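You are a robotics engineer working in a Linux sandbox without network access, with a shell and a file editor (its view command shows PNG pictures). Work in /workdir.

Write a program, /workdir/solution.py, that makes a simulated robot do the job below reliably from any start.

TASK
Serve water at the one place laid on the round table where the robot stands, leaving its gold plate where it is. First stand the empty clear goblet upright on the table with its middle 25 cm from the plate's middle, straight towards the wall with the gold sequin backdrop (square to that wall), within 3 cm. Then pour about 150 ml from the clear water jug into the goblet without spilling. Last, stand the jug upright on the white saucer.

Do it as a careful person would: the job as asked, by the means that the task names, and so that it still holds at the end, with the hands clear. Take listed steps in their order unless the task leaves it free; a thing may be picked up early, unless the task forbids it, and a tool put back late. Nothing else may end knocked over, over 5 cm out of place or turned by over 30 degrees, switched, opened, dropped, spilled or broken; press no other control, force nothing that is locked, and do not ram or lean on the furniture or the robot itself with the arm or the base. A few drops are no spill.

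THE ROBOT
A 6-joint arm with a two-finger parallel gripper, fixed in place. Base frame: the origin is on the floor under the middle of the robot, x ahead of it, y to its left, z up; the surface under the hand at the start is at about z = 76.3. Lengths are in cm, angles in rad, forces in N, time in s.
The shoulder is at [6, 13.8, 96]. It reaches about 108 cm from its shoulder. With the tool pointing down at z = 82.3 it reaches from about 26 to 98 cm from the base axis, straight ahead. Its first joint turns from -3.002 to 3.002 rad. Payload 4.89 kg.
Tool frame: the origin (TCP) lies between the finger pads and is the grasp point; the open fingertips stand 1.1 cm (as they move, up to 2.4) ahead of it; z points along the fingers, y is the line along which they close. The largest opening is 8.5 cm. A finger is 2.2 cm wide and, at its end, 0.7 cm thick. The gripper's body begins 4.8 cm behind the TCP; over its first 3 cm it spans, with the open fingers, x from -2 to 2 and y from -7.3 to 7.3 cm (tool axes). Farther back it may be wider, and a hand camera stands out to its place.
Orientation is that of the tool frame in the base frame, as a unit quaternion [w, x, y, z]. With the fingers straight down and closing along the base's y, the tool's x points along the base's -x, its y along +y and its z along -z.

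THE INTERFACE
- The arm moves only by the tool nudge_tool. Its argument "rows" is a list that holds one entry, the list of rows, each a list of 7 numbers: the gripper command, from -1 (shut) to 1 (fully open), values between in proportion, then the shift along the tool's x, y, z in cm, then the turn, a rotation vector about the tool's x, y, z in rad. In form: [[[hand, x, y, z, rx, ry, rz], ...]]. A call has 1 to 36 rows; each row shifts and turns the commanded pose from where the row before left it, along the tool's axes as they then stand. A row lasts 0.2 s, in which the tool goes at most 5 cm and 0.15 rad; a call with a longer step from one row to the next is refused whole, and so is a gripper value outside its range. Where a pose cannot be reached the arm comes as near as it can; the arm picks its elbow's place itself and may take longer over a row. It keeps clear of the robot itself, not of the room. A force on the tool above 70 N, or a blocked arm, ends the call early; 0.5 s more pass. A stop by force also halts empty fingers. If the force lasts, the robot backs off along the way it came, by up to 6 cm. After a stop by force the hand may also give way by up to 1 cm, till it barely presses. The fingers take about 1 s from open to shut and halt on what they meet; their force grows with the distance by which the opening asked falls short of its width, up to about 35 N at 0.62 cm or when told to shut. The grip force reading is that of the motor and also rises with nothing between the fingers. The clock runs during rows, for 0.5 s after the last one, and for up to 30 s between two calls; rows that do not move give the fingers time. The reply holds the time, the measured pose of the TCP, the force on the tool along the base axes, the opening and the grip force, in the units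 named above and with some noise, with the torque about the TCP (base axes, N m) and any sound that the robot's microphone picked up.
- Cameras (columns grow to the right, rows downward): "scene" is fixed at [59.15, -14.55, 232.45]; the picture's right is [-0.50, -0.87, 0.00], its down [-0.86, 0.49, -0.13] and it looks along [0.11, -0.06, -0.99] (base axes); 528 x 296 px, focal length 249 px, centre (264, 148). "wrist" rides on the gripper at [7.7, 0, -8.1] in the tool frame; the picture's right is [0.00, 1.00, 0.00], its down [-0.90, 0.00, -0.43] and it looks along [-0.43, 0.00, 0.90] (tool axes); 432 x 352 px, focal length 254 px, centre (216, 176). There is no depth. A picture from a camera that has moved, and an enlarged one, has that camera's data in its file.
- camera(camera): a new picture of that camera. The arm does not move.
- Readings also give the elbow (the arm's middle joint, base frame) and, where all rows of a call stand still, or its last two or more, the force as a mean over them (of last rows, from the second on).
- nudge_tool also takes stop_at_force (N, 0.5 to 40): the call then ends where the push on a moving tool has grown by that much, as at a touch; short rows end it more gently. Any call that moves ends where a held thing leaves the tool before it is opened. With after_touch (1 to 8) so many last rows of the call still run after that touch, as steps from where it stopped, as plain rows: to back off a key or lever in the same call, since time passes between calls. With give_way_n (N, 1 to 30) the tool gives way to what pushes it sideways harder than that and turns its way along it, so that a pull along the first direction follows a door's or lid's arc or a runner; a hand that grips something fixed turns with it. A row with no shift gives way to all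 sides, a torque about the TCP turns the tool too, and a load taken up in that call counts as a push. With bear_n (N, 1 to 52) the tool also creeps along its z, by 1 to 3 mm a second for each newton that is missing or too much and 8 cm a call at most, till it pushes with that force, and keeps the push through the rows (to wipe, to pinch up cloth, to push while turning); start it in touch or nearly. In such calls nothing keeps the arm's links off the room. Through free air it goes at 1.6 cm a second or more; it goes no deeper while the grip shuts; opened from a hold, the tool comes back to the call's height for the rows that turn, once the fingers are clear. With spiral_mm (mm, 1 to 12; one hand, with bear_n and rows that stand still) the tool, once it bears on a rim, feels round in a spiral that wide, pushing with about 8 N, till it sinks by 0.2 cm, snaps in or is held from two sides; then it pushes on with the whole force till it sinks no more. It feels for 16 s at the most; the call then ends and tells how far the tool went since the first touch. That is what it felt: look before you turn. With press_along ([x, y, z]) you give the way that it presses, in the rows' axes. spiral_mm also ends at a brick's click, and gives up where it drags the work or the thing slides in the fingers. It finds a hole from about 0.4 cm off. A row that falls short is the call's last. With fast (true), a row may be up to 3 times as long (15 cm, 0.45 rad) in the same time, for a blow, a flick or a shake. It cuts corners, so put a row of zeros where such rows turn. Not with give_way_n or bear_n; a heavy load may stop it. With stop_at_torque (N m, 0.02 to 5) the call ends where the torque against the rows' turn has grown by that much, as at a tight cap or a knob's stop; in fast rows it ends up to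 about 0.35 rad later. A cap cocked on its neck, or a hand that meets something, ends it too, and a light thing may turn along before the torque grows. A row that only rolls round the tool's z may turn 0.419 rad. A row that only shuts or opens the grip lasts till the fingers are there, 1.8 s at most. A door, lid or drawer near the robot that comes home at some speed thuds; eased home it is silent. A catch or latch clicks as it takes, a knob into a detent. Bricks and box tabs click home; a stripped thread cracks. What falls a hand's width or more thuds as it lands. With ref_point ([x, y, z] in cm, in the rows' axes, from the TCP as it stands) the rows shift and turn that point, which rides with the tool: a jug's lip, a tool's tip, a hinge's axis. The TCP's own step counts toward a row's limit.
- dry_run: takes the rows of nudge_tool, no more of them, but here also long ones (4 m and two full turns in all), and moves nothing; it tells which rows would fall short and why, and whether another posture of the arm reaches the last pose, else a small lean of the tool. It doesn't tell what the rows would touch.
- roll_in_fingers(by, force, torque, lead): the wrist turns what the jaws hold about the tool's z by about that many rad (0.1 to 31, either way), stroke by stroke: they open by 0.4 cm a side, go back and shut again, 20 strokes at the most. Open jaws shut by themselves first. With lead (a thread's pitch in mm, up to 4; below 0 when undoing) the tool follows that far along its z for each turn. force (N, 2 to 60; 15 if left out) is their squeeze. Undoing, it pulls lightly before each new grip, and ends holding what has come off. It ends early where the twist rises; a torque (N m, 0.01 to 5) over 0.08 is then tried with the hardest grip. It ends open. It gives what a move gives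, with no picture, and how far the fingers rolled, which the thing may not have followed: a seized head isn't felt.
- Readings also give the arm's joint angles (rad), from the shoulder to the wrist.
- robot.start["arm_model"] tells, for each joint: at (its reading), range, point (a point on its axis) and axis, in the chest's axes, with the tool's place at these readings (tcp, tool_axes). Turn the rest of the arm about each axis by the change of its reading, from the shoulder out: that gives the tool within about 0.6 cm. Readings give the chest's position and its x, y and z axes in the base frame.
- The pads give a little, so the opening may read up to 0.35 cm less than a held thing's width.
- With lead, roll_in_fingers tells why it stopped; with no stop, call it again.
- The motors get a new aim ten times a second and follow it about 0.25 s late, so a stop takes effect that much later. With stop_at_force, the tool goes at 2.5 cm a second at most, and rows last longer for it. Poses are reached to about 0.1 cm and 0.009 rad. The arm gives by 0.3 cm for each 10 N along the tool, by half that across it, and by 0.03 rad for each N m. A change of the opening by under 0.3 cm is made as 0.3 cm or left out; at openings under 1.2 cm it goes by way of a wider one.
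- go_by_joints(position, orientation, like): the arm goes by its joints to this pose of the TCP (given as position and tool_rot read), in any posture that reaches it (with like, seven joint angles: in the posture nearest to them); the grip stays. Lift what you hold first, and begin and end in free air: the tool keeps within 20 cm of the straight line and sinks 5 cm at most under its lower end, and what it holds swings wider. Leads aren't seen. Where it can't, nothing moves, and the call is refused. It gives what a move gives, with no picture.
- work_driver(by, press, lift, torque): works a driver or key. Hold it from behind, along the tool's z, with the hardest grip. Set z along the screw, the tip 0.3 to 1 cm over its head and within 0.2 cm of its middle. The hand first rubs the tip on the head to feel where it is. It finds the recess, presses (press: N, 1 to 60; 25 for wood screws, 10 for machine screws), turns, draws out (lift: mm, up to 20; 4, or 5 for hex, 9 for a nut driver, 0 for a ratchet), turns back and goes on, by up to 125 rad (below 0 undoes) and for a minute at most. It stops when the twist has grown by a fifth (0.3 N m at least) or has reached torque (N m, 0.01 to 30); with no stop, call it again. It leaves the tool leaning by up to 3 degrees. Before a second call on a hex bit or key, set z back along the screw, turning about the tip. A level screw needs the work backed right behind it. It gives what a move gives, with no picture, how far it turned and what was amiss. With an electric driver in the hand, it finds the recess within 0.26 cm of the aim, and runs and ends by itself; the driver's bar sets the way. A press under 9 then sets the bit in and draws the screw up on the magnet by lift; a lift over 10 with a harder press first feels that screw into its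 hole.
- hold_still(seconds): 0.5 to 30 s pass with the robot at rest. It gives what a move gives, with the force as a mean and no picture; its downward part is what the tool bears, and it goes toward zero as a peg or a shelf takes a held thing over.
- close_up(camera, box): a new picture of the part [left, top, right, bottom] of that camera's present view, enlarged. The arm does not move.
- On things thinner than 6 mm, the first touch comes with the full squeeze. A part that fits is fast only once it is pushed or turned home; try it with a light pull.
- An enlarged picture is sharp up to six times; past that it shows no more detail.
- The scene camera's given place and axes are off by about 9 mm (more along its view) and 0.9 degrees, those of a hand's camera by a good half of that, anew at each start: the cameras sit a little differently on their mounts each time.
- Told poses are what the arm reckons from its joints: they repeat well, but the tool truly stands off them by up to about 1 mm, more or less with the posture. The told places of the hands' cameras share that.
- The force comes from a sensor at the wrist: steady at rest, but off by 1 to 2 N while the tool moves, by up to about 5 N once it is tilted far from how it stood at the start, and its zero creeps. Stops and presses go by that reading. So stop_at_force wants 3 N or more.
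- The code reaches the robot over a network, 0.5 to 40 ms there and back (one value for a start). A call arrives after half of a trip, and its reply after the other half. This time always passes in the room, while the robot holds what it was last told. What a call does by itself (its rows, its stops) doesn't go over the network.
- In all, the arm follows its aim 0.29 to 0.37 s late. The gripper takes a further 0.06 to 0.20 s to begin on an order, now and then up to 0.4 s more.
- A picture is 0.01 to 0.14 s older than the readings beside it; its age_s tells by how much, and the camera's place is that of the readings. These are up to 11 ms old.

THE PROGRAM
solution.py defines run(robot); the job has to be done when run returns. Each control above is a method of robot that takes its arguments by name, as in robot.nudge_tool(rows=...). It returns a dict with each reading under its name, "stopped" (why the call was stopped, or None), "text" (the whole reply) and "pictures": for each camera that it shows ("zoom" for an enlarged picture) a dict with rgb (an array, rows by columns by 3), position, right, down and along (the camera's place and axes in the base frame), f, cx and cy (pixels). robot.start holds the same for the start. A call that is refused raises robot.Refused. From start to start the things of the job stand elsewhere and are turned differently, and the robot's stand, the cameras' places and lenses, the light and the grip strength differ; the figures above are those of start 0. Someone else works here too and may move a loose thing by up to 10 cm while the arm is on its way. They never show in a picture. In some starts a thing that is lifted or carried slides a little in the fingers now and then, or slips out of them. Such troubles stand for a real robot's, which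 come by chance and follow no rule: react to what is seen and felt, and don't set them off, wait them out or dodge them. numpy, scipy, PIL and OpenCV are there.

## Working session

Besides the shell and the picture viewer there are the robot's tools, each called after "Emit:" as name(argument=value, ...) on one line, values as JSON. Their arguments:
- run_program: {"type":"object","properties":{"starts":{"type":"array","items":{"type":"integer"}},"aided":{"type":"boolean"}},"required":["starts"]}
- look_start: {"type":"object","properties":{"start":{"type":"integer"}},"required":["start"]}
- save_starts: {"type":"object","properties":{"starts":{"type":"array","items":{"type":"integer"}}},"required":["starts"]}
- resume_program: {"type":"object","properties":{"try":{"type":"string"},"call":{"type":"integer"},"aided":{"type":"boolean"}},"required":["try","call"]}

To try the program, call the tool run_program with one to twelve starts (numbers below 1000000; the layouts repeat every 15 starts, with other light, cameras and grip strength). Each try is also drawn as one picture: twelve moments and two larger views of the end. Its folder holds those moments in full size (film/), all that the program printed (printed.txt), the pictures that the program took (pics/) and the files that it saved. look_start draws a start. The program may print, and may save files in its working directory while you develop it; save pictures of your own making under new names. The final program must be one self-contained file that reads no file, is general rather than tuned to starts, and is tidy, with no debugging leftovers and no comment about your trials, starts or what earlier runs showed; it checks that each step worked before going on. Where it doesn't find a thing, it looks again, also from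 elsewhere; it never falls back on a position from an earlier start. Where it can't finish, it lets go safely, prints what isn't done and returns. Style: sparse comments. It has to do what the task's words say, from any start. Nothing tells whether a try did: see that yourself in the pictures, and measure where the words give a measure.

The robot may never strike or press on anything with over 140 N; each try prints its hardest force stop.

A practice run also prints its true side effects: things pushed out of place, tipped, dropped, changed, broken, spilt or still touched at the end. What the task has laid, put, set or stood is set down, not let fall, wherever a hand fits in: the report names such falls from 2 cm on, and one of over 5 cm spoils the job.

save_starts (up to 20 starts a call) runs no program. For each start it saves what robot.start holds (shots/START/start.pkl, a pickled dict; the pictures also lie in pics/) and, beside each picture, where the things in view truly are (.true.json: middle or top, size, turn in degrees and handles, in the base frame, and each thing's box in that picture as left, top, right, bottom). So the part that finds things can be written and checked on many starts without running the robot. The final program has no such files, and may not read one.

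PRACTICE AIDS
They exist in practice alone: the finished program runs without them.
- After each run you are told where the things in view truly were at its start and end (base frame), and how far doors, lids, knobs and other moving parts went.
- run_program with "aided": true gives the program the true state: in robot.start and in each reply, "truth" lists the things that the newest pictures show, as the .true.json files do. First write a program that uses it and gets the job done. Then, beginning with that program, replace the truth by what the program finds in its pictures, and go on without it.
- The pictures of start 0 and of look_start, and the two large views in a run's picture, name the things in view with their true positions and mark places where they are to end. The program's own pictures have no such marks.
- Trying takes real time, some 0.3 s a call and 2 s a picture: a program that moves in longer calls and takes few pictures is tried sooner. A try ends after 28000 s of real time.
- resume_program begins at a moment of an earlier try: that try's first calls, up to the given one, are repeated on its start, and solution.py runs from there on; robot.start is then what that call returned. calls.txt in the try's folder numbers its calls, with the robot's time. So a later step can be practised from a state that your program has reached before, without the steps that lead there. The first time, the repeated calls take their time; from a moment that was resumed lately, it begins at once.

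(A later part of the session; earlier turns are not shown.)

```bash
mkdir -p /workdir/src; cd /workdir; cat > src/base.py <<'E'
import numpy as np, cv2, pickle, os, time
from scipy.spatial.transform import Rotation
np.set_printoptions(precision=2,suppress=True,linewidth=200)
UP=np.array([0,0,1.])
def rot(v): return Rotation.from_rotvec(v).as_matrix()
def rotvec(R): return Rotation.from_matrix(R).as_rotvec()
def rx(a): c,s=np.cos(a),np.sin(a); return np.array([[1,0,0],[0,c,-s],[0,s,c]])
def ry(a): c,s=np.cos(a),np.sin(a); return np.array([[c,0,s],[0,1,0],[-s,0,c]])
def rz(a): c,s=np.cos(a),np.sin(a); return np.array([[c,-s,0],[s,c,0],[0,0,1]])
def wrap(a): return (a+np.pi)%(2*np.pi)-np.pi
def unit(v): v=np.asarray(v,float); return v/np.linalg.norm(v)
SH=np.array([6,0,96.]);R0=np.array([[-1,0,0],[0,0,1],[0,1,0.]])
LIM=np.array([[-2.967,2.967],[-1.658,1.954],[0.035,2.862],[-1.151,4.764],[-2.967,2.967],[-3.054,3.054]])
def fk(q):
    A=rz(q[0]);B=A@ry(q[1]+q[2]-q[3])
    W=SH+A@(42.5*ry(q[1])[:,2]+39.2*ry(q[1]+q[2])[:,2]+[0,13.4,0])+10*B[:,0]
    R=B@rx(-q[4])@ry(q[5])@R0
    return W+24.2*R[:,2],R
def ik(p,R,sign):
    W=p-24.2*R[:,2]-SH;r=np.hypot(W[0],W[1])
    if r<14: return None
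    q1=np.arctan2(W[1],W[0])-np.arcsin(13.4/r);A=rz(q1)
    M=A.T@R@R0.T
    q5=sign*np.arccos(np.clip(M[1,1],-1,1));s=-sign
    a4=np.arctan2(s*M[0,1],s*M[2,1]);q6=np.arctan2(s*M[1,0],-s*M[1,2])
    V=A.T@W-10*ry(a4)[:,0]
    c=(V[0]**2+V[2]**2-42.5**2-39.2**2)/(2*42.5*39.2)
    if abs(c)>1: return None
    q3=np.arccos(c);q2=np.arctan2(V[0],V[2])-np.arctan2(39.2*np.sin(q3),42.5+39.2*c)
    q4=(q2+q3-a4+1.335)%(2*np.pi)-1.335
    q=np.array([q1,q2,q3,q4,q5,q6])
    if np.any(q<LIM[:,0]) or np.any(q>LIM[:,1]): return None
    return q
def quat2R(q): return Rotation.from_quat([q[1],q[2],q[3],q[0]]).as_matrix()
def R2quat(R): q=Rotation.from_matrix(R).as_quat(); return [float(q[3]),float(q[0]),float(q[1]),float(q[2])]
def toolR(az,pitch,roll=0.):
    "tool z at azimuth az, pitched down; camera (tool x) on top"
    return rz(az)@ry(pitch)@np.array([[0,0,1],[0,-1,0],[1,0,0.]])@rz(roll)
CAM=np.array([7.7,0,-8.1]);CAMTILT=np.arctan2(.43,.9028)
def view_pose(target,az,el,dist,roll=0):
    R=toolR(az,el,roll)@ry(CAMTILT)
    c=np.asarray(target)-dist*toolR(az,el)[:,2]
    return c-R@CAM,R
class Arm:
    def __init__(s,robot):
        s.r=robot;s.grip=1.;s.take(robot.start);s.n=0
    def take(s,d):
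        s.d=d
        if 'position' in d:
            s.p=np.array(d['position'],float);s.R=quat2R(d['tool_rot']);s.q=np.delete(d['joint angles'],2)
        return d
    def show(s,tag=''):
        d=s.d;print(tag,'t',d.get('time'),d.get('position'),d.get('tool_rot'),'F',d.get('wrist_force'),'T',d.get('ft_torque'),'w',d.get('gripper_width'),d.get('gripper_force'),'q',s.q,d.get('stopped'),{k:v for k,v in d.items() if k not in('time','position','tool_rot','wrist_force','ft_torque','gripper_width','gripper_force','stopped','text','pictures','joint angles','elbow','chest position','chest axes','truth','arm_model')})
    def follow(s,poses,**kw):
        i=0
        while i<len(poses):
            p,R=s.p,s.R;rows=[]
            for p2,R2 in poses[i:i+36]:
                rows.append([s.grip,*map(float,R.T@(p2-p)),*map(float,rotvec(R.T@R2))]);p,R=p2,R2
            s.take(s.r.nudge_tool(rows=[rows],**kw));i+=36
            if s.d['stopped']: print('STOP',s.d['stopped']);break
        return s.d
    def line(s,p,R=None,step=3.,turn=.1,**kw):
        R=s.R if R is None else R;p=np.asarray(p,float)
        w=rotvec(R@s.R.T);n=max(1,int(np.ceil(max(np.linalg.norm(p-s.p)/step,np.linalg.norm(w)/turn))))
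        return s.follow([(s.p+(p-s.p)*t,rot(w*t)@s.R) for t in np.arange(1,n+1)/n],**kw)
    def joints(s,q,step=4.,turn=.12):
        ts=np.linspace(0,1,200);P=[fk(s.q+(q-s.q)*t) for t in ts]
        c=np.cumsum([0]+[max(np.linalg.norm(a[0]-b[0])/step,np.linalg.norm(rotvec(a[1].T@b[1]))/turn,np.abs(q-s.q).max()/199/.15) for a,b in zip(P,P[1:])])
        n=max(1,int(np.ceil(c[-1])))
        return s.follow([fk(s.q+(q-s.q)*t) for t in np.interp(np.arange(1,n+1)/n*c[-1],c,ts)])
    def go(s,p,R,sign):
        q=ik(p,R,sign)
        return s.take(s.r.go_by_joints(position=list(map(float,p)),orientation=R2quat(R),like=list(map(float,np.insert(q,2,0)))))
    def hand(s,g,n=2):
        s.grip=float(g);return s.take(s.r.nudge_tool(rows=[[[s.grip,0,0,0,0,0,0]]*n]))
    def pic(s,name,cam='wrist',box=None):
        d=s.r.camera(camera=cam) if box is None else s.r.close_up(camera=cam,box=[float(b) for b in box])
        P=dict(d['pictures']['zoom' if box is not None else cam]);P['tool']=(s.p,s.R);P['truth']=d.get('truth')
        pickle.dump(P,open(f'v{s.n:03d}_{name}.pkl','wb'));s.n+=1
        return P
def proj(P,X):
    D=np.asarray(X,float)-P['position'];z=D@P['along']
    return np.stack([P['cx']+P['f']*(D@P['right'])/z,P['cy']+P['f']*(D@P['down'])/z],-1)
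def truth(d,name,key='centre'):
    for t in d['truth']:
        if t['name']==name and key in t: return t
E
cat > src/e1.py <<'E'
def run(robot):
    print(os.getcwd(),os.path.exists('/workdir/src'))
    print(robot.start['truth'])
    a=Arm(robot);a.show()
    print(fk(a.q),ik(a.p,a.R,1),ik(a.p,a.R,-1))
    P=a.pic('sc','scene',[180,120,320,250]);print({k:(v if k!='rgb' else v.shape) for k,v in P.items()})
    P=a.pic('w','wrist',[0,0,432,352]);print({k:(v if k!='rgb' else v.shape) for k,v in P.items()})
    P=a.pic('w','wrist',[100,180,200,320]);print({k:(v if k!='rgb' else v.shape) for k,v in P.items()})
    p,R=np.array([52,25,118.]),toolR(-0.6,0.2)
    q=ik(p,R,-1);print(q)
    a.line(a.p+[0,10,8]);a.show()
    a.joints(q);a.show();print(a.d['text'])
    a.pic('w')
    W=np.array([30,25,122.])
    for az in (-.785,-1.6,0.0):
        R=toolR(az,-.4);q=ik(W+24.2*R[:,2],R,-1);print(q)
        a.joints(q);a.show();a.pic('pano','wrist',[0,0,432,352])
E
cat src/base.py src/e1.py > solution.py; python3 -c "
from solution import *
q=np.array([-0.003, -0.028,1.583, 1.555, 1.571, 0.0]);p,R=fk(q);print(p,R,ik(p,R,1),ik(p,R,-1))
p,R=np.array([52,25,118.]),toolR(-0.6,0.2);q2=ik(p,R,-1);print(q2,fk(q2))
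for t in np.linspace(0,1,10): print(fk(q+(q2-q)*t)[0])
W=np.array([30,25,122.])
for az in (-.785,-1.6,0.0):
    R=toolR(az,-.4);q=ik(W+24.2*R[:,2],R,-1);print(q)
"
```

```text
[ 54.05  13.25 114.9 ] [[-1.  0. -0.]
 [ 0.  1. -0.]
 [ 0. -0. -1.]] [-0.   -0.03  1.58  1.56  1.57 -0.  ] None
[ 0.68  0.28  1.44 -0.46 -2.79  0.58] (array([ 52.,  25., 118.]), array([[ 0.16, -0.56,  0.81],
       [-0.11, -0.83, -0.55],
       [ 0.98, -0.  , -0.2 ]]))
[ 54.05  13.25 114.9 ]
[ 48.12  27.78 115.2 ]
[ 43.95  39.36 120.84]
[ 44.38  47.11 128.05]
[ 49.38  51.04 132.64]
[ 56.32  51.33 132.11]
[ 61.61  48.03 126.95]
[ 62.64  41.46 120.28]
[ 58.94  32.92 116.3 ]
[ 52.  25. 118.]
[ 0.41 -0.34  2.1   1.05 -2.6  -0.78]
[ 0.41 -0.16  2.36  2.99 -2.56 -2.45]
[ 0.41 -0.26  1.98  0.58 -1.95 -0.17]
```

```bash
cd /workdir; cat > src/e1.py <<'E'
def run(robot):
    print(os.getcwd(),os.path.exists('/workdir/src'))
    print(robot.start['truth'])
    a=Arm(robot);a.show()
    P=a.pic('sc','scene',[180,120,320,250]);print({k:(v if k!='rgb' else v.shape) for k,v in P.items()})
    P=a.pic('w','wrist',[0,0,432,352]);print({k:(v if k!='rgb' else v.shape) for k,v in P.items() if k!='truth'})
    P=a.pic('w','wrist',[100,180,200,320]);print({k:(v if k!='rgb' else v.shape) for k,v in P.items() if k!='truth'})
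    a.line(a.p+[-5,0,8]);a.show()
    q=ik(np.array([60,13.4,132.]),toolR(0,-.3),-1);print(q)
    a.joints(q);a.show();print(a.d['text'])
    q=ik(np.array([45,13.4,135.]),toolR(0,-.3),-1);print(q)
    for az in (0,-.785,-1.57,-2.5,.9,2.2):
        q[0]=az
        a.joints(q);a.show();a.pic('pano','wrist',[0,0,432,352])
    q[0]=0.;a.joints(q)
    J=np.array([76,2,87.])
    for az,el,d in ((0.4,.75,42),(-.1,.75,42)):
        p,R=view_pose(J,az,el,d);q=ik(p,R,-1);print(p,q)
        a.joints(q);a.show();a.pic('jug','wrist',[0,0,432,352]);a.pic('jug','wrist',[126,86,306,266])
E
cat src/base.py src/e1.py > solution.py; python3 -c "
from solution import *
print(ik(np.array([60,13.4,132.]),toolR(0,-.3),-1),ik(np.array([45,13.4,135.]),toolR(0,-.3),-1))
J=np.array([76,2,87.])
for az,el,d in ((0.4,.75,42),(-.1,.75,42)):
    p,R=view_pose(J,az,el,d);q=ik(p,R,-1);print(p,q,R@[-.43,0,.9])
"
```

```text
[-0.   -0.27  1.9   0.37 -1.57  0.  ] [ 0.   -0.65  2.02  0.11 -1.57 -0.  ]
[ 52.68  -7.86 105.85] [-1.04  0.09  2.06 -0.6  -0.33 -1.16] [ 0.67  0.28 -0.68]
[ 50.8    4.53 105.85] [-0.32 -0.37  2.28  0.02 -1.36 -0.07] [ 0.73 -0.07 -0.68]
```

Emit:
run_program(starts=[0], aided=true)

```text
start 0: the program ran to its end; ended at 31 s after 24 calls; force stops 0; side effects: none; picture: runs/003_start0/film.png
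truly, at the start (base frame, cm): goblet middle [74.3, -20.5, 83.7], turned -135.0 degrees; front round table top [91.9, -42.4, 76.3], turned -135.0 degrees; water jug middle [78.1, -0.3, 86.8], turned -45.0 degrees; saucer top [54.9, 13.9, 76.9], turned 41.0 degrees; saucer middle [54.9, 13.9, 77.3], turned 41.0 degrees
truly, at the end (base frame, cm): goblet middle [74.3, -20.5, 83.7], turned -135.0 degrees; front round table top [91.9, -42.4, 76.3], turned -135.0 degrees; water jug middle [78.1, -0.3, 86.8], turned -45.0 degrees; saucer top [54.9, 13.9, 76.9], turned 41.0 degrees; saucer middle [54.9, 13.9, 77.3], turned 41.0 degrees; charger plate middle [40.8, -9.4, 77.2], turned -135.0 degrees
37.03]
joints allow a turn about the tool's z of: [2.967, -2.967]
chest position: [0.01, 0.01, 95.99]
chest axes: [[1.0, 0.0, 0.0], [0.0, 1.0, 0.0], [0.0, 0.0, 1.0]]
[ 0.   -0.65  2.02  0.11 -1.57 -0.  ]
 t 9.6 [45.09, 13.47, 134.97] [0.0, 0.595, -0.003, 0.804] F [0.1, -8.4, 0.6] T [-0.45, 0.02, 1.29] w 8.53 0.1 q [ 0.01 -0.64  2.02  0.11 -1.59  0.  ] None {"joints allow a turn about the tool's z of": [2.967, -2.967]}
 t 12.0 [43.01, -18.17, 134.99] [0.309, 0.548, -0.227, 0.743] F [-0.4, -5.9, 1.9] T [-0.17, 0.12, 0.71] w 8.53 0.1 q [-0.79 -0.65  2.03  0.11 -1.56  0.  ] None {"joints allow a turn about the tool's z of": [2.967, -2.967]}
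 t 14.5 [19.48, -39.03, 135.02] [0.568, 0.422, -0.417, 0.57] F [-0.7, -3.0, 2.1] T [0.1, -0.05, 0.19] w 8.53 0.0 q [-1.58 -0.65  2.03  0.11 -1.55  0.  ] None {"joints allow a turn about the tool's z of": [2.967, -2.967]}
 t 16.5 [-6.33, -39.21, 134.81] [0.718, 0.266, -0.531, 0.363] F [-1.3, -0.7, 1.6] T [0.12, -0.15, 0.14] w 8.53 0.0 q [-2.21 -0.65  2.03  0.11 -1.57  0.  ] None {'out of reach, approached as far as the arm can': "row 7 (row 7: the arm would meet the robot's body; short by 0.6 cm and 0.017 rad)", "joints allow a turn about the tool's z of": [2.967, -2.967]}
 t 22.8 [34.28, 29.82, 135.26] [-0.194, 0.575, 0.138, 0.783] F [-0.7, -7.6, 0.1] T [-0.45, -0.02, 1.01] w 8.53 0.2 q [ 0.48 -0.65  2.02  0.11 -1.57  0.01] None {'out of reach, approached as far as the arm can': "row 28 (row 28: the arm would meet the robot's body; short by 1.2 cm and 0.035 rad)", "joints allow a turn about the tool's z of": [2.967, -2.967]}
 t 23.6 [34.3, 29.82, 135.25] [-0.194, 0.575, 0.139, 0.783] F [-0.8, -7.5, 0.1] T [-0.43, -0.01, 0.98] w 8.53 0.0 q [ 0.48 -0.65  2.02  0.11 -1.57  0.01] None {'out of reach, approached as far as the arm can': "row 1 (row 1: the arm would meet the robot's body; short by 3.9 cm and 0.087 rad)", "joints allow a turn about the tool's z of": [2.967, -2.967]}
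[ 52.68  -7.86 105.85] [-1.04  0.09  2.06 -0.6  -0.33 -1.16]
 t 28.4 [52.45, -7.9, 105.92] [-0.117, 0.792, 0.16, 0.578] F [-0.1, -6.2, 0.4] T [0.16, 0.05, 0.84] w 8.53 0.0 q [-1.05  0.09  2.06 -0.62 -0.33 -1.18] None {"joints allow a turn about the tool's z of": [4.189, -1.92]}
[ 50.8    4.53 105.85] [-0.32 -0.37  2.28  0.02 -1.36 -0.07]
 t 30.6 [50.85, 4.52, 105.82] [0.029, 0.805, -0.04, 0.591] F [-0.1, -7.0, 1.0] T [0.23, 0.08, 1.03] w 8.53 0.1 q [-0.32 -0.37  2.28  0.03 -1.36 -0.07] None {"joints allow a turn about the tool's z of": [2.967, -2.967]}
```

```bash
cd /workdir; ls -R runs/003_start0 | head -100; head -c 5000 runs/003_start0/printed.txt; cat runs/003_start0/calls.txt | cut -c1-150
```

```text
runs/003_start0:
calls.txt
film
film.png
pics
printed.txt
solution.py
v000_sc.pkl
v001_w.pkl
v002_w.pkl
v003_pano.pkl
v004_pano.pkl
v005_pano.pkl
v006_pano.pkl
v007_pano.pkl
v008_pano.pkl
v009_jug.pkl
v010_jug.pkl
v011_jug.pkl
v012_jug.pkl

runs/003_start0/film:
00_0s.png
01_0s.png
02_8s.png
03_8s.png
04_14s.png
05_14s.png
06_23s.png
07_23s.png
08_28s.png
09_28s.png
10_31s.png
11_31s.png

runs/003_start0/pics:
000_scene.json
000_scene.png
000_wrist.json
000_wrist.png
001_zoom.json
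001_zoom.png
002_zoom.json
002_zoom.png
003_zoom.json
003_zoom.png
008_zoom.json
008_zoom.png
010_zoom.json
010_zoom.png
013_zoom.json
013_zoom.png
015_zoom.json
015_zoom.png
018_zoom.json
018_zoom.png
020_zoom.json
020_zoom.png
024_zoom.json
024_zoom.png
025_zoom.json
025_zoom.png
027_zoom.json
027_zoom.png
028_zoom.json
028_zoom.png
/workdir/runs/003_start0 True
[{'name': 'goblet', 'centre': [74.3, -20.5, 83.7], 'size': [7.9, 7.9, 14.8], 'yaw': -135.0, 'tilt': 0, 'foot_top_z': [76.3, 91.1]}, {'name': 'front round table', 'top': [91.9, -42.4, 76.3], 'size': [104.0, 104.0], 'yaw': -135.0}, {'name': 'water jug', 'centre': [78.1, -0.3, 86.8], 'size': [17.5, 11.9, 21.0], 'yaw': -45.0, 'tilt': 0, 'foot_top_z': [76.3, 97.3], 'handles': [[83.8, -6.0, 89.6]]}, {'name': 'saucer', 'top': [54.9, 13.9, 76.9], 'size': [7.0, 7.0], 'yaw': 41.0}, {'name': 'saucer', 'centre': [54.9, 13.9, 77.3], 'size': [15.0, 14.8, 2.0], 'yaw': 41.0, 'tilt': 0, 'foot_top_z': [76.3, 78.3]}]
 t 0.0 [54.09, 13.21, 114.91] [0.0, 0.002, 1.0, 0.0] F [0.0, 0.0, 0.0] T [0.0, 0.0, 0.0] w 8.53 0.1 q [-0.   -0.03  1.58  1.55  1.57  0.  ] None {}
{'position': array([ 59.15, -14.55, 232.45]), 'right': array([-0.5 , -0.87,  0.  ]), 'down': array([-0.86,  0.49, -0.13]), 'along': array([ 0.11, -0.06, -0.99]), 'f': 566.6, 'cx': 295.9, 'cy': 63.8, 'age_s': 0.03, 'rgb': (296, 528, 3), 'tool': (array([ 54.09,  13.21, 114.91]), array([[-1.,  0.,  0.],
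       [ 0.,  1.,  0.],
       [ 0.,  0., -1.]])), 'truth': [{'name': 'goblet', 'centre': [74.3, -20.5, 83.7], 'size': [7.9, 7.9, 14.8], 'yaw': -135.0, 'tilt': 0, 'foot_top_z': [76.3, 91.1]}, {'name': 'front round table', 'top': [91.9, -42.4, 76.3], 'size': [104.0, 104.0], 'yaw': -135.0}, {'name': 'water jug', 'centre': [78.1, -0.3, 86.8], 'size': [17.5, 11.9, 21.0], 'yaw': -45.0, 'tilt': 0, 'foot_top_z': [76.3, 97.3], 'handles': [[83.8, -6.0, 89.6]]}, {'name': 'saucer', 'top': [54.9, 13.9, 76.9], 'size': [7.0, 7.0], 'yaw': 41.0}, {'name': 'saucer', 'centre': [54.9, 13.9, 77.3], 'size': [15.0, 14.8, 2.0], 'yaw': 41.0, 'tilt': 0, 'foot_top_z': [76.3, 78.3]}]}
{'position': array([ 46.47,  13.2 , 122.99]), 'right': array([0., 1., 0.]), 'down': array([ 0.9 , -0.  ,  0.43]), 'along': array([ 0.43, -0.  , -0.9 ]), 'f': 253.7, 'cx': 216.0, 'cy': 176.0, 'age_s': 0.033, 'rgb': (352, 432, 3), 'tool': (array([ 54.09,  13.21, 114.91]), array([[-1.,  0.,  0.],
       [ 0.,  1.,  0.],
       [ 0.,  0., -1.]]))}
{'position': array([ 46.47,  13.2 , 122.99]), 'right': array([0., 1., 0.]), 'down': array([ 0.9 , -0.  ,  0.43]), 'along': array([ 0.43, -0.  , -0.9 ]), 'f': 637.8, 'cx': 381.9, 'cy': -10.1, 'age_s': 0.043, 'rgb': (352, 432, 3), 'tool': (array([ 54.09,  13.21, 114.91]), array([[-1.,  0.,  0.],
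       [ 0.,  1.,  0.],
       [ 0.,  0., -1.]]))}
 t 1.5 [49.08, 13.19, 122.94] [0.001, 0.002, 1.0, 0.0] F [-0.4, -0.2, -0.6] T [0.03, -0.05, -0.01] w 8.53 0.0 q [-0.01 -0.12  1.46  1.34  1.57  0.  ] None {"joints allow a turn about the tool's z of": [2.967, -2.967]}
[-0.   -0.27  1.9   0.37 -1.57  0.  ]
 t 7.9 [59.95, 13.43, 131.99] [0.0, 0.593, 0.003, 0.805] F [-1.1, -7.7, 0.5] T [-0.44, 0.07, 1.16] w 8.53 0.0 q [-0.   -0.27  1.91  0.37 -1.56 -0.  ] None {"joints allow a turn about the tool's z of": [2.967, -2.967]}
time: 7.9
position: [59.95, 13.43, 131.99]
tool_rot: [0.0, 0.593, 0.003, 0.805]
wrist_force: [-1.1, -7.7, 0.5]
ft_torque: [-0.44, 0.07, 1.16]
gripper_width: 8.53
gripper_force: 0.0
joint angles: [-0.003, -0.269, 0.0, 1.906, 0.367, -1.56, -0.002]
elbow: [-5.31, 0.68, 137.03]
joints allow a turn about the tool's z of: [2.967, -2.967]
chest position: [0.01, 0.01, 95.99]
chest axes: [[1.0, 0.0, 0.0], [0.0, 1.0, 0.0], [0.0, 0.0, 1.0]]
[ 0.   -0.65  2.02  0.11 -1.57 -0.  ]
 t 9.6 [45.09, 13.47, 134.97] [0.0, 0.595, -0.003, 0.804] F [0.1, -8.4, 0.6] T [-0.45, 0.02, 1.29] w 8.53 0.1 q [ 0.01 -0.64  2.02  0.11 -1.59  0.  ] None {"joints allow a turn about the tool's z of": [2.967, -2.967]}
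 t 12.0 [43.01, -18.17, 134.99] [0.309, 0.548, -0.227, 0.743] F [-0.4, -5.9, 1.9] T [-0.17, 0.12, 0.71] w 8.53 0.1 q [-0.79 -0.65  2.03  0.11 -1.56  0.  ] None {"joints allow a turn about the tool's z of": [2.967, -2.967]}
 t 14.5 [19.48, -39.03, 135.02] [0.568, 0.422, -0.417, 0.57] F [-0.7, -3.0, 2.1] T [0.1, -0.05, 0.19] w 8.53 0.0 q [-1.58 -0.65  2.03  0.11 -1.55  0.  ] None {"joints allow a turn about the tool's z of": [2.967, -2.967]}
 t 16.5 [-6.33, -39.21, 134.81] [0.718, 0.266, -0.531, 0.363] F [-1.3, -0.7, 1.6] T [0.12, -0.15, 0.14] w 8.53 0.0 q [-2.21 -0.65  2.03  0.11 -1.57  0.  ] None {'out of reach, approached as far as the arm can': "row 7 (row 7: the arm would meet the robot's body; short by 0.6 cm and 0.017 rad)", "joints allow a turn about the tool's z of": [2.967, -2.967]}
 t 22.8 [34.28, 29.82, 135.26] [-0.194, 0.575, 0.138, 0.783] F [-0.7, -7.6, 0.1] T [-0.45, -0.02, 1.01] w 8.53 0.2 q [ 0.48 -0.65  2.02  0.11 -1.57  0.01] None {'out of reach, approached as far as the arm can': "row 28 (row 28: the arm would meet the robot's body; short by 1.2 cm and 0.035 rad)", "joints allow a turn about the tool's z of": [2.967, -2.967]}
 t 23.6 [34.3, 29.82, 135.25] [-0.194, 0.575, 0.139, 0.783] F [-0.8, -7.5, 0.1] T [-0.43, -0.01, 0.98] w 8.53 0.0 q [ 0.48 -0.65  2.02  0.11 -1.57  0.01] None {'out of reach, approached as far as the arm can': "row 1 (row 1: the 1 0.0 s close_up
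2 0.0 s close_up
3 0.0 s close_up
4 1.5 s nudge_tool
5 7.9 s nudge_tool
6 9.6 s nudge_tool
7 9.6 s close_up
8 12.0 s nudge_tool
9 12.0 s close_up
10 14.5 s nudge_tool
11 14.5 s close_up
12 16.5 s nudge_tool
13 16.5 s close_up
14 22.8 s nudge_tool
15 22.8 s close_up
16 23.6 s nudge_tool
17 23.6 s close_up
18 25.3 s nudge_tool
19 28.4 s nudge_tool
20 28.4 s close_up
21 28.4 s close_up
22 30.6 s nudge_tool
23 30.6 s close_up
24 30.6 s close_up
```

View /workdir/runs/003_start0/film.png

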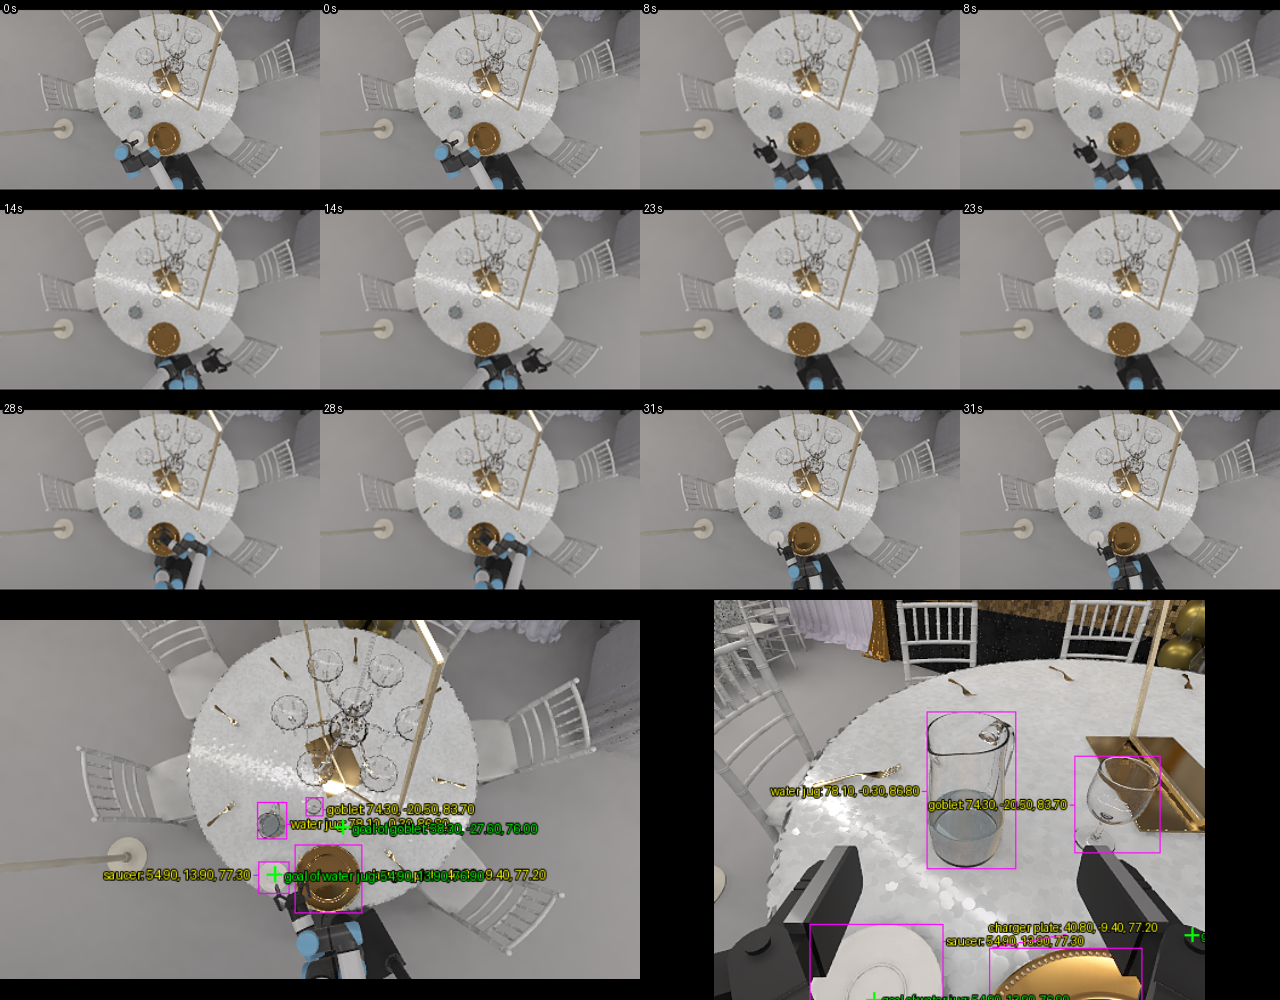

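```bash
cd /workdir; cat > mont.py <<'E'
import sys,glob,pickle,cv2,numpy as np,os
def load(f):
    return pickle.load(open(f,'rb'))['rgb'][:,:,::-1].copy() if f.endswith('pkl') else cv2.imread(f)
def montage(ims,n,out,scale=1,labels=None):
    h=max(i.shape[0] for i in ims);w=max(i.shape[1] for i in ims)
    M=np.zeros((h*((len(ims)+n-1)//n),w*n,3),np.uint8)
    for k,i in enumerate(ims):
        i=np.ascontiguousarray(i)
        if labels: cv2.putText(i,labels[k],(3,13),0,.45,(0,0,255),1)
        M[k//n*h:k//n*h+i.shape[0],k%n*w:k%n*w+i.shape[1]]=i
    if scale!=1: M=cv2.resize(M,None,fx=scale,fy=scale,interpolation=cv2.INTER_CUBIC if scale>1 else cv2.INTER_AREA)
    cv2.imwrite(out,M)
if __name__=='__main__':
    fs=sys.argv[3:]
    montage([load(f) for f in fs],int(sys.argv[1]),'pics/m.png',float(sys.argv[2]),[f.replace('runs/','').replace('pics/','')[:-4] for f in fs])
E
python3 mont.py 3 1.2 runs/003_start0/v00[0-6]*.pkl runs/003_start0/v010* runs/003_start0/v012*
```

```text
(no output)
```

View /workdir/pics/m.png

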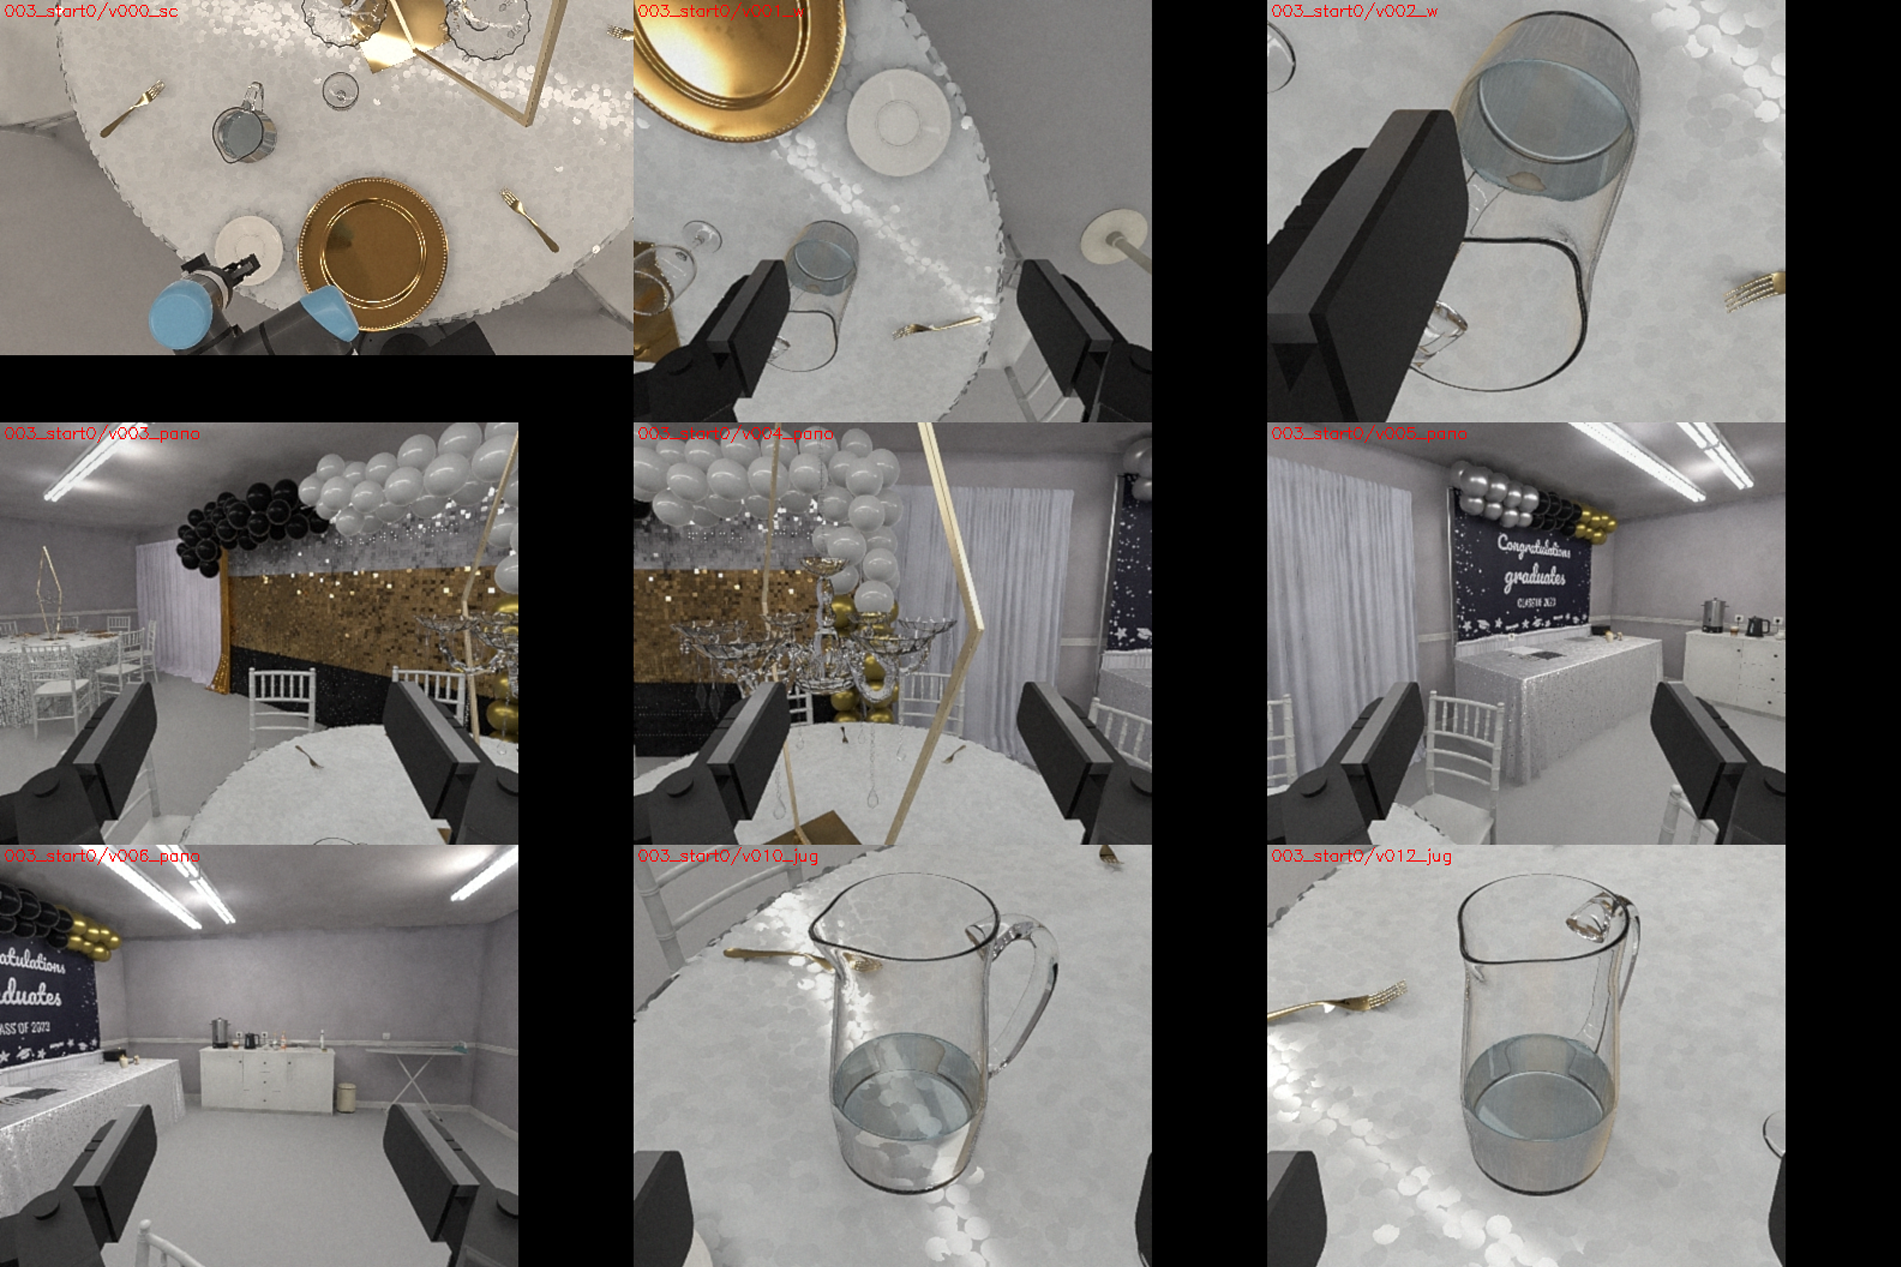

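```bash
cd /workdir; cat >> src/base.py <<'E'
def wristcam(a):
    R=a.R;return dict(position=a.p+R@CAM,right=R[:,1],down=R@[-.9028,0,-.43],along=R@[-.43,0,.9028],f=253.7,cx=216,cy=176)
def zoom_at(a,name,X,half,cam='wrist'):
    if cam=='wrist':
        S=a.r.start;P0=S['pictures']['wrist'];Rs=quat2R(S['tool_rot']);M=a.R@Rs.T
        P=dict(P0);P['position']=a.p+M@(P0['position']-S['position'])
        for k in('right','down','along'):P[k]=M@P0[k]
    else: P=a.r.start['pictures']['scene']
    u,v=proj(P,X);h=half*P['f']/((X-P['position'])@P['along']);H,W=P['rgb'].shape[:2]
    h=min(h,H/2);w=h*W/H;u=np.clip(u,w,W-w);v=np.clip(v,h,H-h)
    return a.pic(name,cam,[u-w,v-h,u+w,v+h])
def to_B(a,az):
    q=ik(np.array([48,13.4,126.]),toolR(np.pi,np.pi/2),1);q[0]=a.q[0];q[5]=a.q[5]/2
    a.joints(q)
    q=ik(np.array([50,13.4,122.]),toolR(0,.2),-1);q[0]=a.q[0]
    a.joints(q);q[0]=az;a.joints(q);a.show('B')
E
cat > src/e2.py <<'E'
def run(robot):
    a=Arm(robot)
    J=np.array(truth(robot.start,'water jug')['centre']);G=np.array(truth(robot.start,'goblet')['centre'])
    to_B(a,-1.0)
    for az in(-.4,-1.0,-1.7):
        q=ik(np.array([50,13.4,122.]),toolR(0,-.35),-1);q[0]=az;a.joints(q);a.pic('stand')
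    for az,el,d in ((-.1,1.0,40),(0,.45,33)):
        p,R=view_pose(J,az,el,d);q=ik(p,R,-1);print(p,q)
        a.joints(q);a.hand(1);a.show();zoom_at(a,'jug',J,13)
    a.joints(ik(np.array([38,-58,86.]),toolR(0,0),-1));a.hand(1);a.show();zoom_at(a,'jug',J,13)
    zoom_at(a,'jugh',J+[0,-5,3],8)
    a.joints(ik(np.array([36,-45,100.]),toolR(-.8,.2),-1))
    for az,el,d in ((-.8,.5,35),(-1.3,.7,35),(-.8,1.3,38)):
        p,R=view_pose(J,az,el,d);q=ik(p,R,-1);print(p,q)
        a.joints(q);a.hand(1);a.show();zoom_at(a,'jug',J,13)
    a.joints(ik(np.array([36,-45,105.]),toolR(-.8,.2),-1))
    for az,el,d in ((-1.1,1.1,33),(-1.5,.6,28),(-.5,.6,28)):
        p,R=view_pose(G,az,el,d);q=ik(p,R,-1);print(p,q)
        a.joints(q);a.hand(1);a.show();zoom_at(a,'gob',G,9)
    a.joints(ik(np.array([36,-60,84.]),toolR(-1.04,0.05),-1));a.hand(1);a.show();zoom_at(a,'gob',G,9);a.pic('low')
    a.line(a.p+[0,0,20])
E
cat src/base.py src/e2.py > solution.py
```

```text
(no output)
```

Emit:
run_program(starts=[10], aided=true)

```text
start 10: the program crashed; ended at 16 s after 9 calls; force stops 0; side effects: none; picture: runs/004_start10/film.png
truly, at the start (base frame, cm): goblet middle [43.0, -72.0, 83.7], turned 180.0 degrees; front round table top [40.0, -100.0, 76.3], turned 180.0 degrees; water jug middle [60.0, -60.4, 86.8], turned -90.0 degrees; saucer top [63.4, -36.4, 76.9], turned 72.0 degrees; charger plate middle [34.5, -43.0, 77.2], turned -180.0 degrees; saucer middle [63.4, -36.4, 77.3], turned 72.0 degrees
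truly, at the end (base frame, cm): goblet middle [43.0, -72.0, 83.7], turned 180.0 degrees; front round table top [40.0, -100.0, 76.3], turned 180.0 degrees; water jug middle [60.0, -60.4, 86.8], turned -90.0 degrees; saucer top [63.4, -36.4, 76.9], turned 72.0 degrees
B t 9.5 [41.04, -29.76, 122.09] [0.302, 0.681, -0.37, 0.555] F [-5.0, 2.7, -1.2] T [-0.35, -0.27, 0.47] w 8.51 0.1 q [-1.   -0.41  1.94 -0.25 -1.57 -0.  ] None {"joints allow a turn about the tool's z of": [2.967, -2.967]}
[ 41.3  -58.52 109.64] None
Traceback (most recent call last):
  File "solution.py", line 112, in run
    a.joints(q);a.hand(1);a.show();zoom_at(a,'jug',J,13)
    ~~~~~~~~^^^
  File "solution.py", line 68, in joints
    ts=np.linspace(0,1,200);P=[fk(s.q+(q-s.q)*t) for t in ts]
                                       ~^~~~
TypeError: unsupported operand type(s) for -: 'NoneType' and 'float'
```

```bash
cd /workdir; python3 -c "
from solution import *
J=np.array([60.0, -60.4, 86.8]);G=np.array([43.0, -72.0, 83.7])
for X,l in ((J,((-.1,1.0,40),(-.1,.8,40),(0,.45,33),(-.8,.5,35),(-1.3,.7,35),(-.8,1.3,38))),(G,((-1.1,1.1,33),(-1.5,.6,28),(-.5,.6,28)))):
  for az,el,d in l:
    p,R=view_pose(X,az,el,d);print(az,el,p,ik(p,R,-1),ik(p,R,1))
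print(ik(np.array([38,-58,86.]),toolR(0,0),-1),ik(np.array([36,-45,100.]),toolR(-.8,.2),-1),ik(np.array([36,-60,84.]),toolR(-1.04,0.05),-1))
"; python3 mont.py 3 1.2 runs/004_start10/v*.pkl
```

```text
-0.1 1.0 [ 41.3  -58.52 109.64] None [-1.55  0.27  1.73  2.2   0.57  1.81]
-0.1 0.8 [ 37.16 -58.11 105.46] None [-1.66  0.31  1.88  2.23  0.36  1.61]
0 0.45 [ 38.34 -60.4   93.41] None [-1.66  0.72  1.52  0.73  0.09  0.06]
-0.8 0.5 [ 43.94 -43.86  95.44] [-1.31  0.18  2.3   0.85 -1.07 -0.03] None
-1.3 0.7 [ 54.42 -40.28  99.85] [-0.7   0.32  1.81  0.25 -2.15  0.17] [-0.7   0.58  2.1   3.94  2.15 -2.97]
-0.8 1.3 [ 52.57 -52.75 112.25] [-1.11  0.53  0.93 -0.99 -1.37 -0.24] [-1.11  0.2   1.73  2.61  1.37  2.9 ]
-1.1 1.1 [ 36.99 -60.2  102.07] [-1.37  0.37  1.49 -0.39 -1.36 -0.17] [-1.37  0.3   2.05  3.25  1.36  2.97]
-1.5 0.6 [ 41.85 -55.74  90.65] [-1.04  0.5   1.91  0.66 -2.02  0.08] None
-0.5 0.6 [ 28.7  -64.19  90.65] [-1.8   0.68  1.62  0.2  -0.32 -0.5 ] [-1.8   0.89  1.91  3.85  0.32  2.64]
None [-1.57 -0.    2.24  0.39 -0.82 -0.19] [-1.46  0.62  2.08  1.07 -1.15 -0.02]
```

View /workdir/pics/m.png

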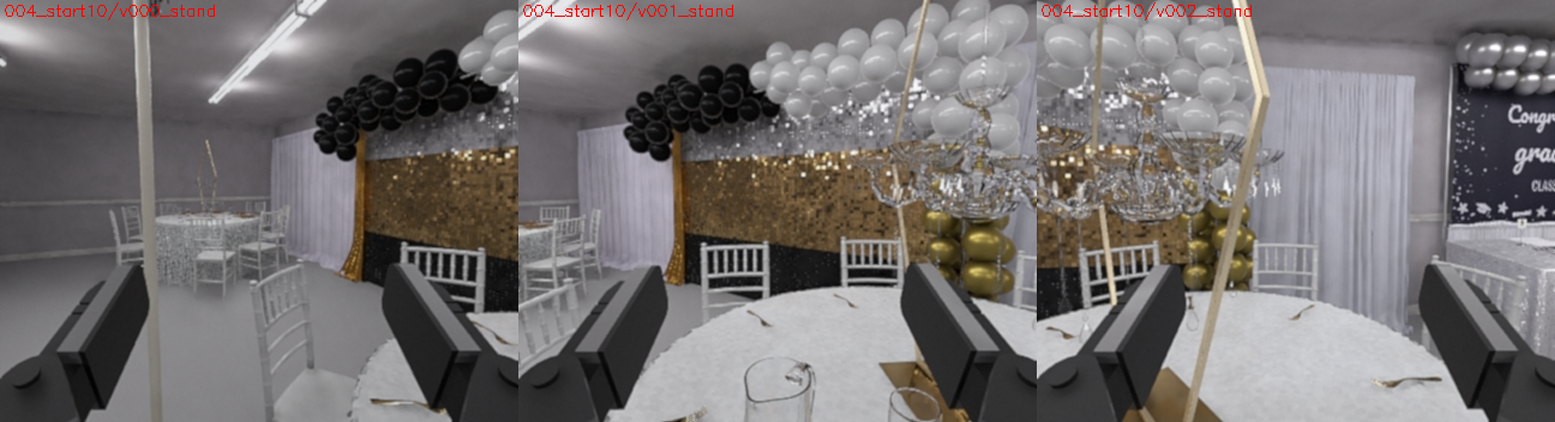

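```bash
cd /workdir; cat > src/e2.py <<'E'
def run(robot):
    a=Arm(robot)
    J=np.array(truth(robot.start,'water jug')['centre']);G=np.array(truth(robot.start,'goblet')['centre'])
    to_B(a,-1.0)
    for az,el,d in ((-.8,1.3,38),(-1.3,.7,35),(-.8,.5,35),(-.3,.8,38),(-.15,.45,33)):
        p,R=view_pose(J,az,el,d);q=ik(p,R,-1);print(p,q)
        a.joints(q);a.hand(1);a.show();zoom_at(a,'jug',J,13)
    a.joints(ik(np.array([38,-56,84.5]),toolR(-.15,0),-1));a.hand(1);a.show();zoom_at(a,'jug',J,13)
    zoom_at(a,'jugh',J+[0,-5,3],8)
    a.joints(ik(np.array([36,-45,105.]),toolR(-.8,.2),-1))
    for az,el,d in ((-1.1,1.1,33),(-1.5,.6,28),(-.6,.6,28)):
        p,R=view_pose(G,az,el,d);q=ik(p,R,-1);print(p,q)
        a.joints(q);a.hand(1);a.show();zoom_at(a,'gob',G,9)
    a.joints(ik(np.array([34,-57,82.]),toolR(-1.04,0.08),-1));a.hand(1);a.show();zoom_at(a,'gob',G,9);a.pic('low')
    a.line(a.p+[0,0,20])
    for p,az in (((36,-45,105),-1.5),((15,-48,105),-1.2),((60,-38,110),-1.6)):
        q=ik(np.array(p,float),toolR(az,-.4),-1);print(q);a.joints(q);a.hand(1);a.pic('stand')
E
cat src/base.py src/e2.py > solution.py;  python3 -c "
from solution import *
J=np.array([60.0, -60.4, 86.8])
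for az,el,d in ((-.3,.8,38),(-.15,.45,33)):
    p,R=view_pose(J,az,el,d);print(az,el,p,ik(p,R,-1))
print(ik(np.array([38,-56,84.5]),toolR(-.15,0),-1))
for p,az in (((36,-45,105),-1.5),((15,-48,105),-1.2),((60,-38,110),-1.6)): print(ik(np.array(p,float),toolR(az,-.4),-1))
"
```

```text
-0.3 0.8 [ 39.4  -54.03 104.02] [-1.61  0.47  1.52 -0.54 -0.44 -0.91]
-0.15 0.45 [ 38.59 -57.16  93.41] [-1.66  0.63  1.7   0.67 -0.06 -0.09]
[-1.67  0.76  1.79  0.97 -0.05  0.  ]
[-1.05  0.2   2.37  1.44 -1.98 -0.18]
[-2.05 -0.01  2.65  1.65 -0.81  0.42]
[-0.52  0.47  1.83  1.46 -2.52 -0.63]
```

Emit:
run_program(starts=[10], aided=true)

```text
start 10: the program ran to its end; ended at 56 s after 46 calls; force stops 0; side effects: none; picture: runs/005_start10/film.png
truly, at the start (base frame, cm): goblet middle [43.0, -72.0, 83.7], turned 180.0 degrees; front round table top [40.0, -100.0, 76.3], turned 180.0 degrees; water jug middle [60.0, -60.4, 86.8], turned -90.0 degrees; saucer top [63.4, -36.4, 76.9], turned 72.0 degrees; charger plate middle [34.5, -43.0, 77.2], turned -180.0 degrees; saucer middle [63.4, -36.4, 77.3], turned 72.0 degrees
truly, at the end (base frame, cm): goblet middle [43.0, -72.0, 83.7], turned 180.0 degrees; front round table top [40.0, -100.0, 76.3], turned 180.0 degrees; water jug middle [60.0, -60.4, 86.8], turned -90.0 degrees; saucer top [63.4, -36.4, 76.9], turned 72.0 degrees; saucer middle [63.4, -36.4, 77.3], turned 72.0 degrees; charger plate middle [34.5, -43.0, 77.2], turned -180.0 degrees
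 -1.07 -0.03]
 t 19.6 [43.96, -43.89, 95.44] [0.267, 0.67, -0.285, 0.632] F [-5.9, 3.1, -1.7] T [-0.31, -0.28, 0.39] w 8.51 0.1 q [-1.3   0.18  2.29  0.84 -1.07 -0.03] None {'mean force': [-5.88, 2.89, -1.75], "joints allow a turn about the tool's z of": [2.967, -2.967]}
[ 39.4  -54.03 104.02] [-1.61  0.47  1.52 -0.54 -0.44 -0.91]
 t 23.2 [39.43, -53.98, 104.06] [0.087, 0.812, -0.12, 0.565] F [-4.9, 2.3, -0.1] T [-0.15, -0.34, -0.03] w 8.51 0.2 q [-1.61  0.47  1.52 -0.54 -0.44 -0.91] None {'mean force': [-4.87, 2.46, -0.08], "joints allow a turn about the tool's z of": [3.84, -2.094]}
[ 38.59 -57.16  93.41] [-1.66  0.63  1.7   0.67 -0.06 -0.09]
 t 26.6 [38.58, -57.15, 93.39] [0.05, 0.708, -0.056, 0.702] F [-6.6, 2.6, -0.2] T [-0.05, -0.12, -0.11] w 8.51 0.1 q [-1.66  0.63  1.69  0.63 -0.06 -0.12] None {'mean force': [-6.49, 2.57, -0.12], "joints allow a turn about the tool's z of": [3.316, -3.142]}
 t 28.8 [38.01, -56.05, 84.52] [0.053, 0.706, -0.052, 0.704] F [-6.7, 3.0, -0.6] T [-0.06, -0.2, -0.16] w 8.51 0.0 q [-1.67  0.77  1.76  0.9  -0.05 -0.07] None {'mean force': [-6.59, 3.11, -0.62], "joints allow a turn about the tool's z of": [3.491, -2.967]}
[ 36.99 -60.2  102.07] [-1.37  0.37  1.49 -0.39 -1.36 -0.17]
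 t 33.6 [36.91, -60.29, 102.06] [0.23, 0.765, -0.468, 0.379] F [-2.7, 1.6, -0.5] T [-0.27, -0.27, 0.24] w 8.51 0.1 q [-1.38  0.37  1.49 -0.39 -1.35 -0.17] None {'mean force': [-2.69, 1.67, -0.44], "joints allow a turn about the tool's z of": [3.142, -2.793]}
[ 41.85 -55.74  90.65] [-1.04  0.5   1.91  0.66 -2.02  0.08]
 t 36.9 [41.81, -55.7, 90.66] [0.444, 0.557, -0.517, 0.474] F [-4.9, 1.8, -1.7] T [-0.43, -0.14, 0.75] w 8.51 0.1 q [-1.04  0.5   1.91  0.66 -2.02  0.07] None {'mean force': [-4.77, 1.69, -1.72], "joints allow a turn about the tool's z of": [2.967, -3.142]}
[ 29.55 -62.8   90.65] [-1.77  0.59  1.77  0.4  -0.43 -0.35]
 t 40.7 [29.54, -62.75, 90.6] [0.191, 0.727, -0.226, 0.619] F [-5.7, 2.2, -1.2] T [-0.22, -0.32, 0.3] w 8.51 0.1 q [-1.77  0.59  1.77  0.39 -0.43 -0.36] None {'mean force': [-5.64, 2.09, -1.22], "joints allow a turn about the tool's z of": [3.316, -2.618]}
 t 43.3 [34.01, -57.05, 81.99] [0.337, 0.635, -0.365, 0.591] F [-5.6, 2.1, -2.0] T [-0.4, -0.25, 0.65] w 8.51 0.1 q [-1.5   0.62  2.17  1.14 -1.11 -0.03] None {'mean force': [-5.61, 2.14, -1.96], "joints allow a turn about the tool's z of": [2.967, -2.967]}
[-1.05  0.2   2.37  1.44 -1.98 -0.18]
[-2.05 -0.01  2.65  1.65 -0.81  0.42]
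[-0.52  0.47  1.83  1.46 -2.52 -0.63]
```

```bash
cd /workdir; python3 mont.py 4 1.1 runs/005_start10/v*.pkl
```

```text
(no output)
```

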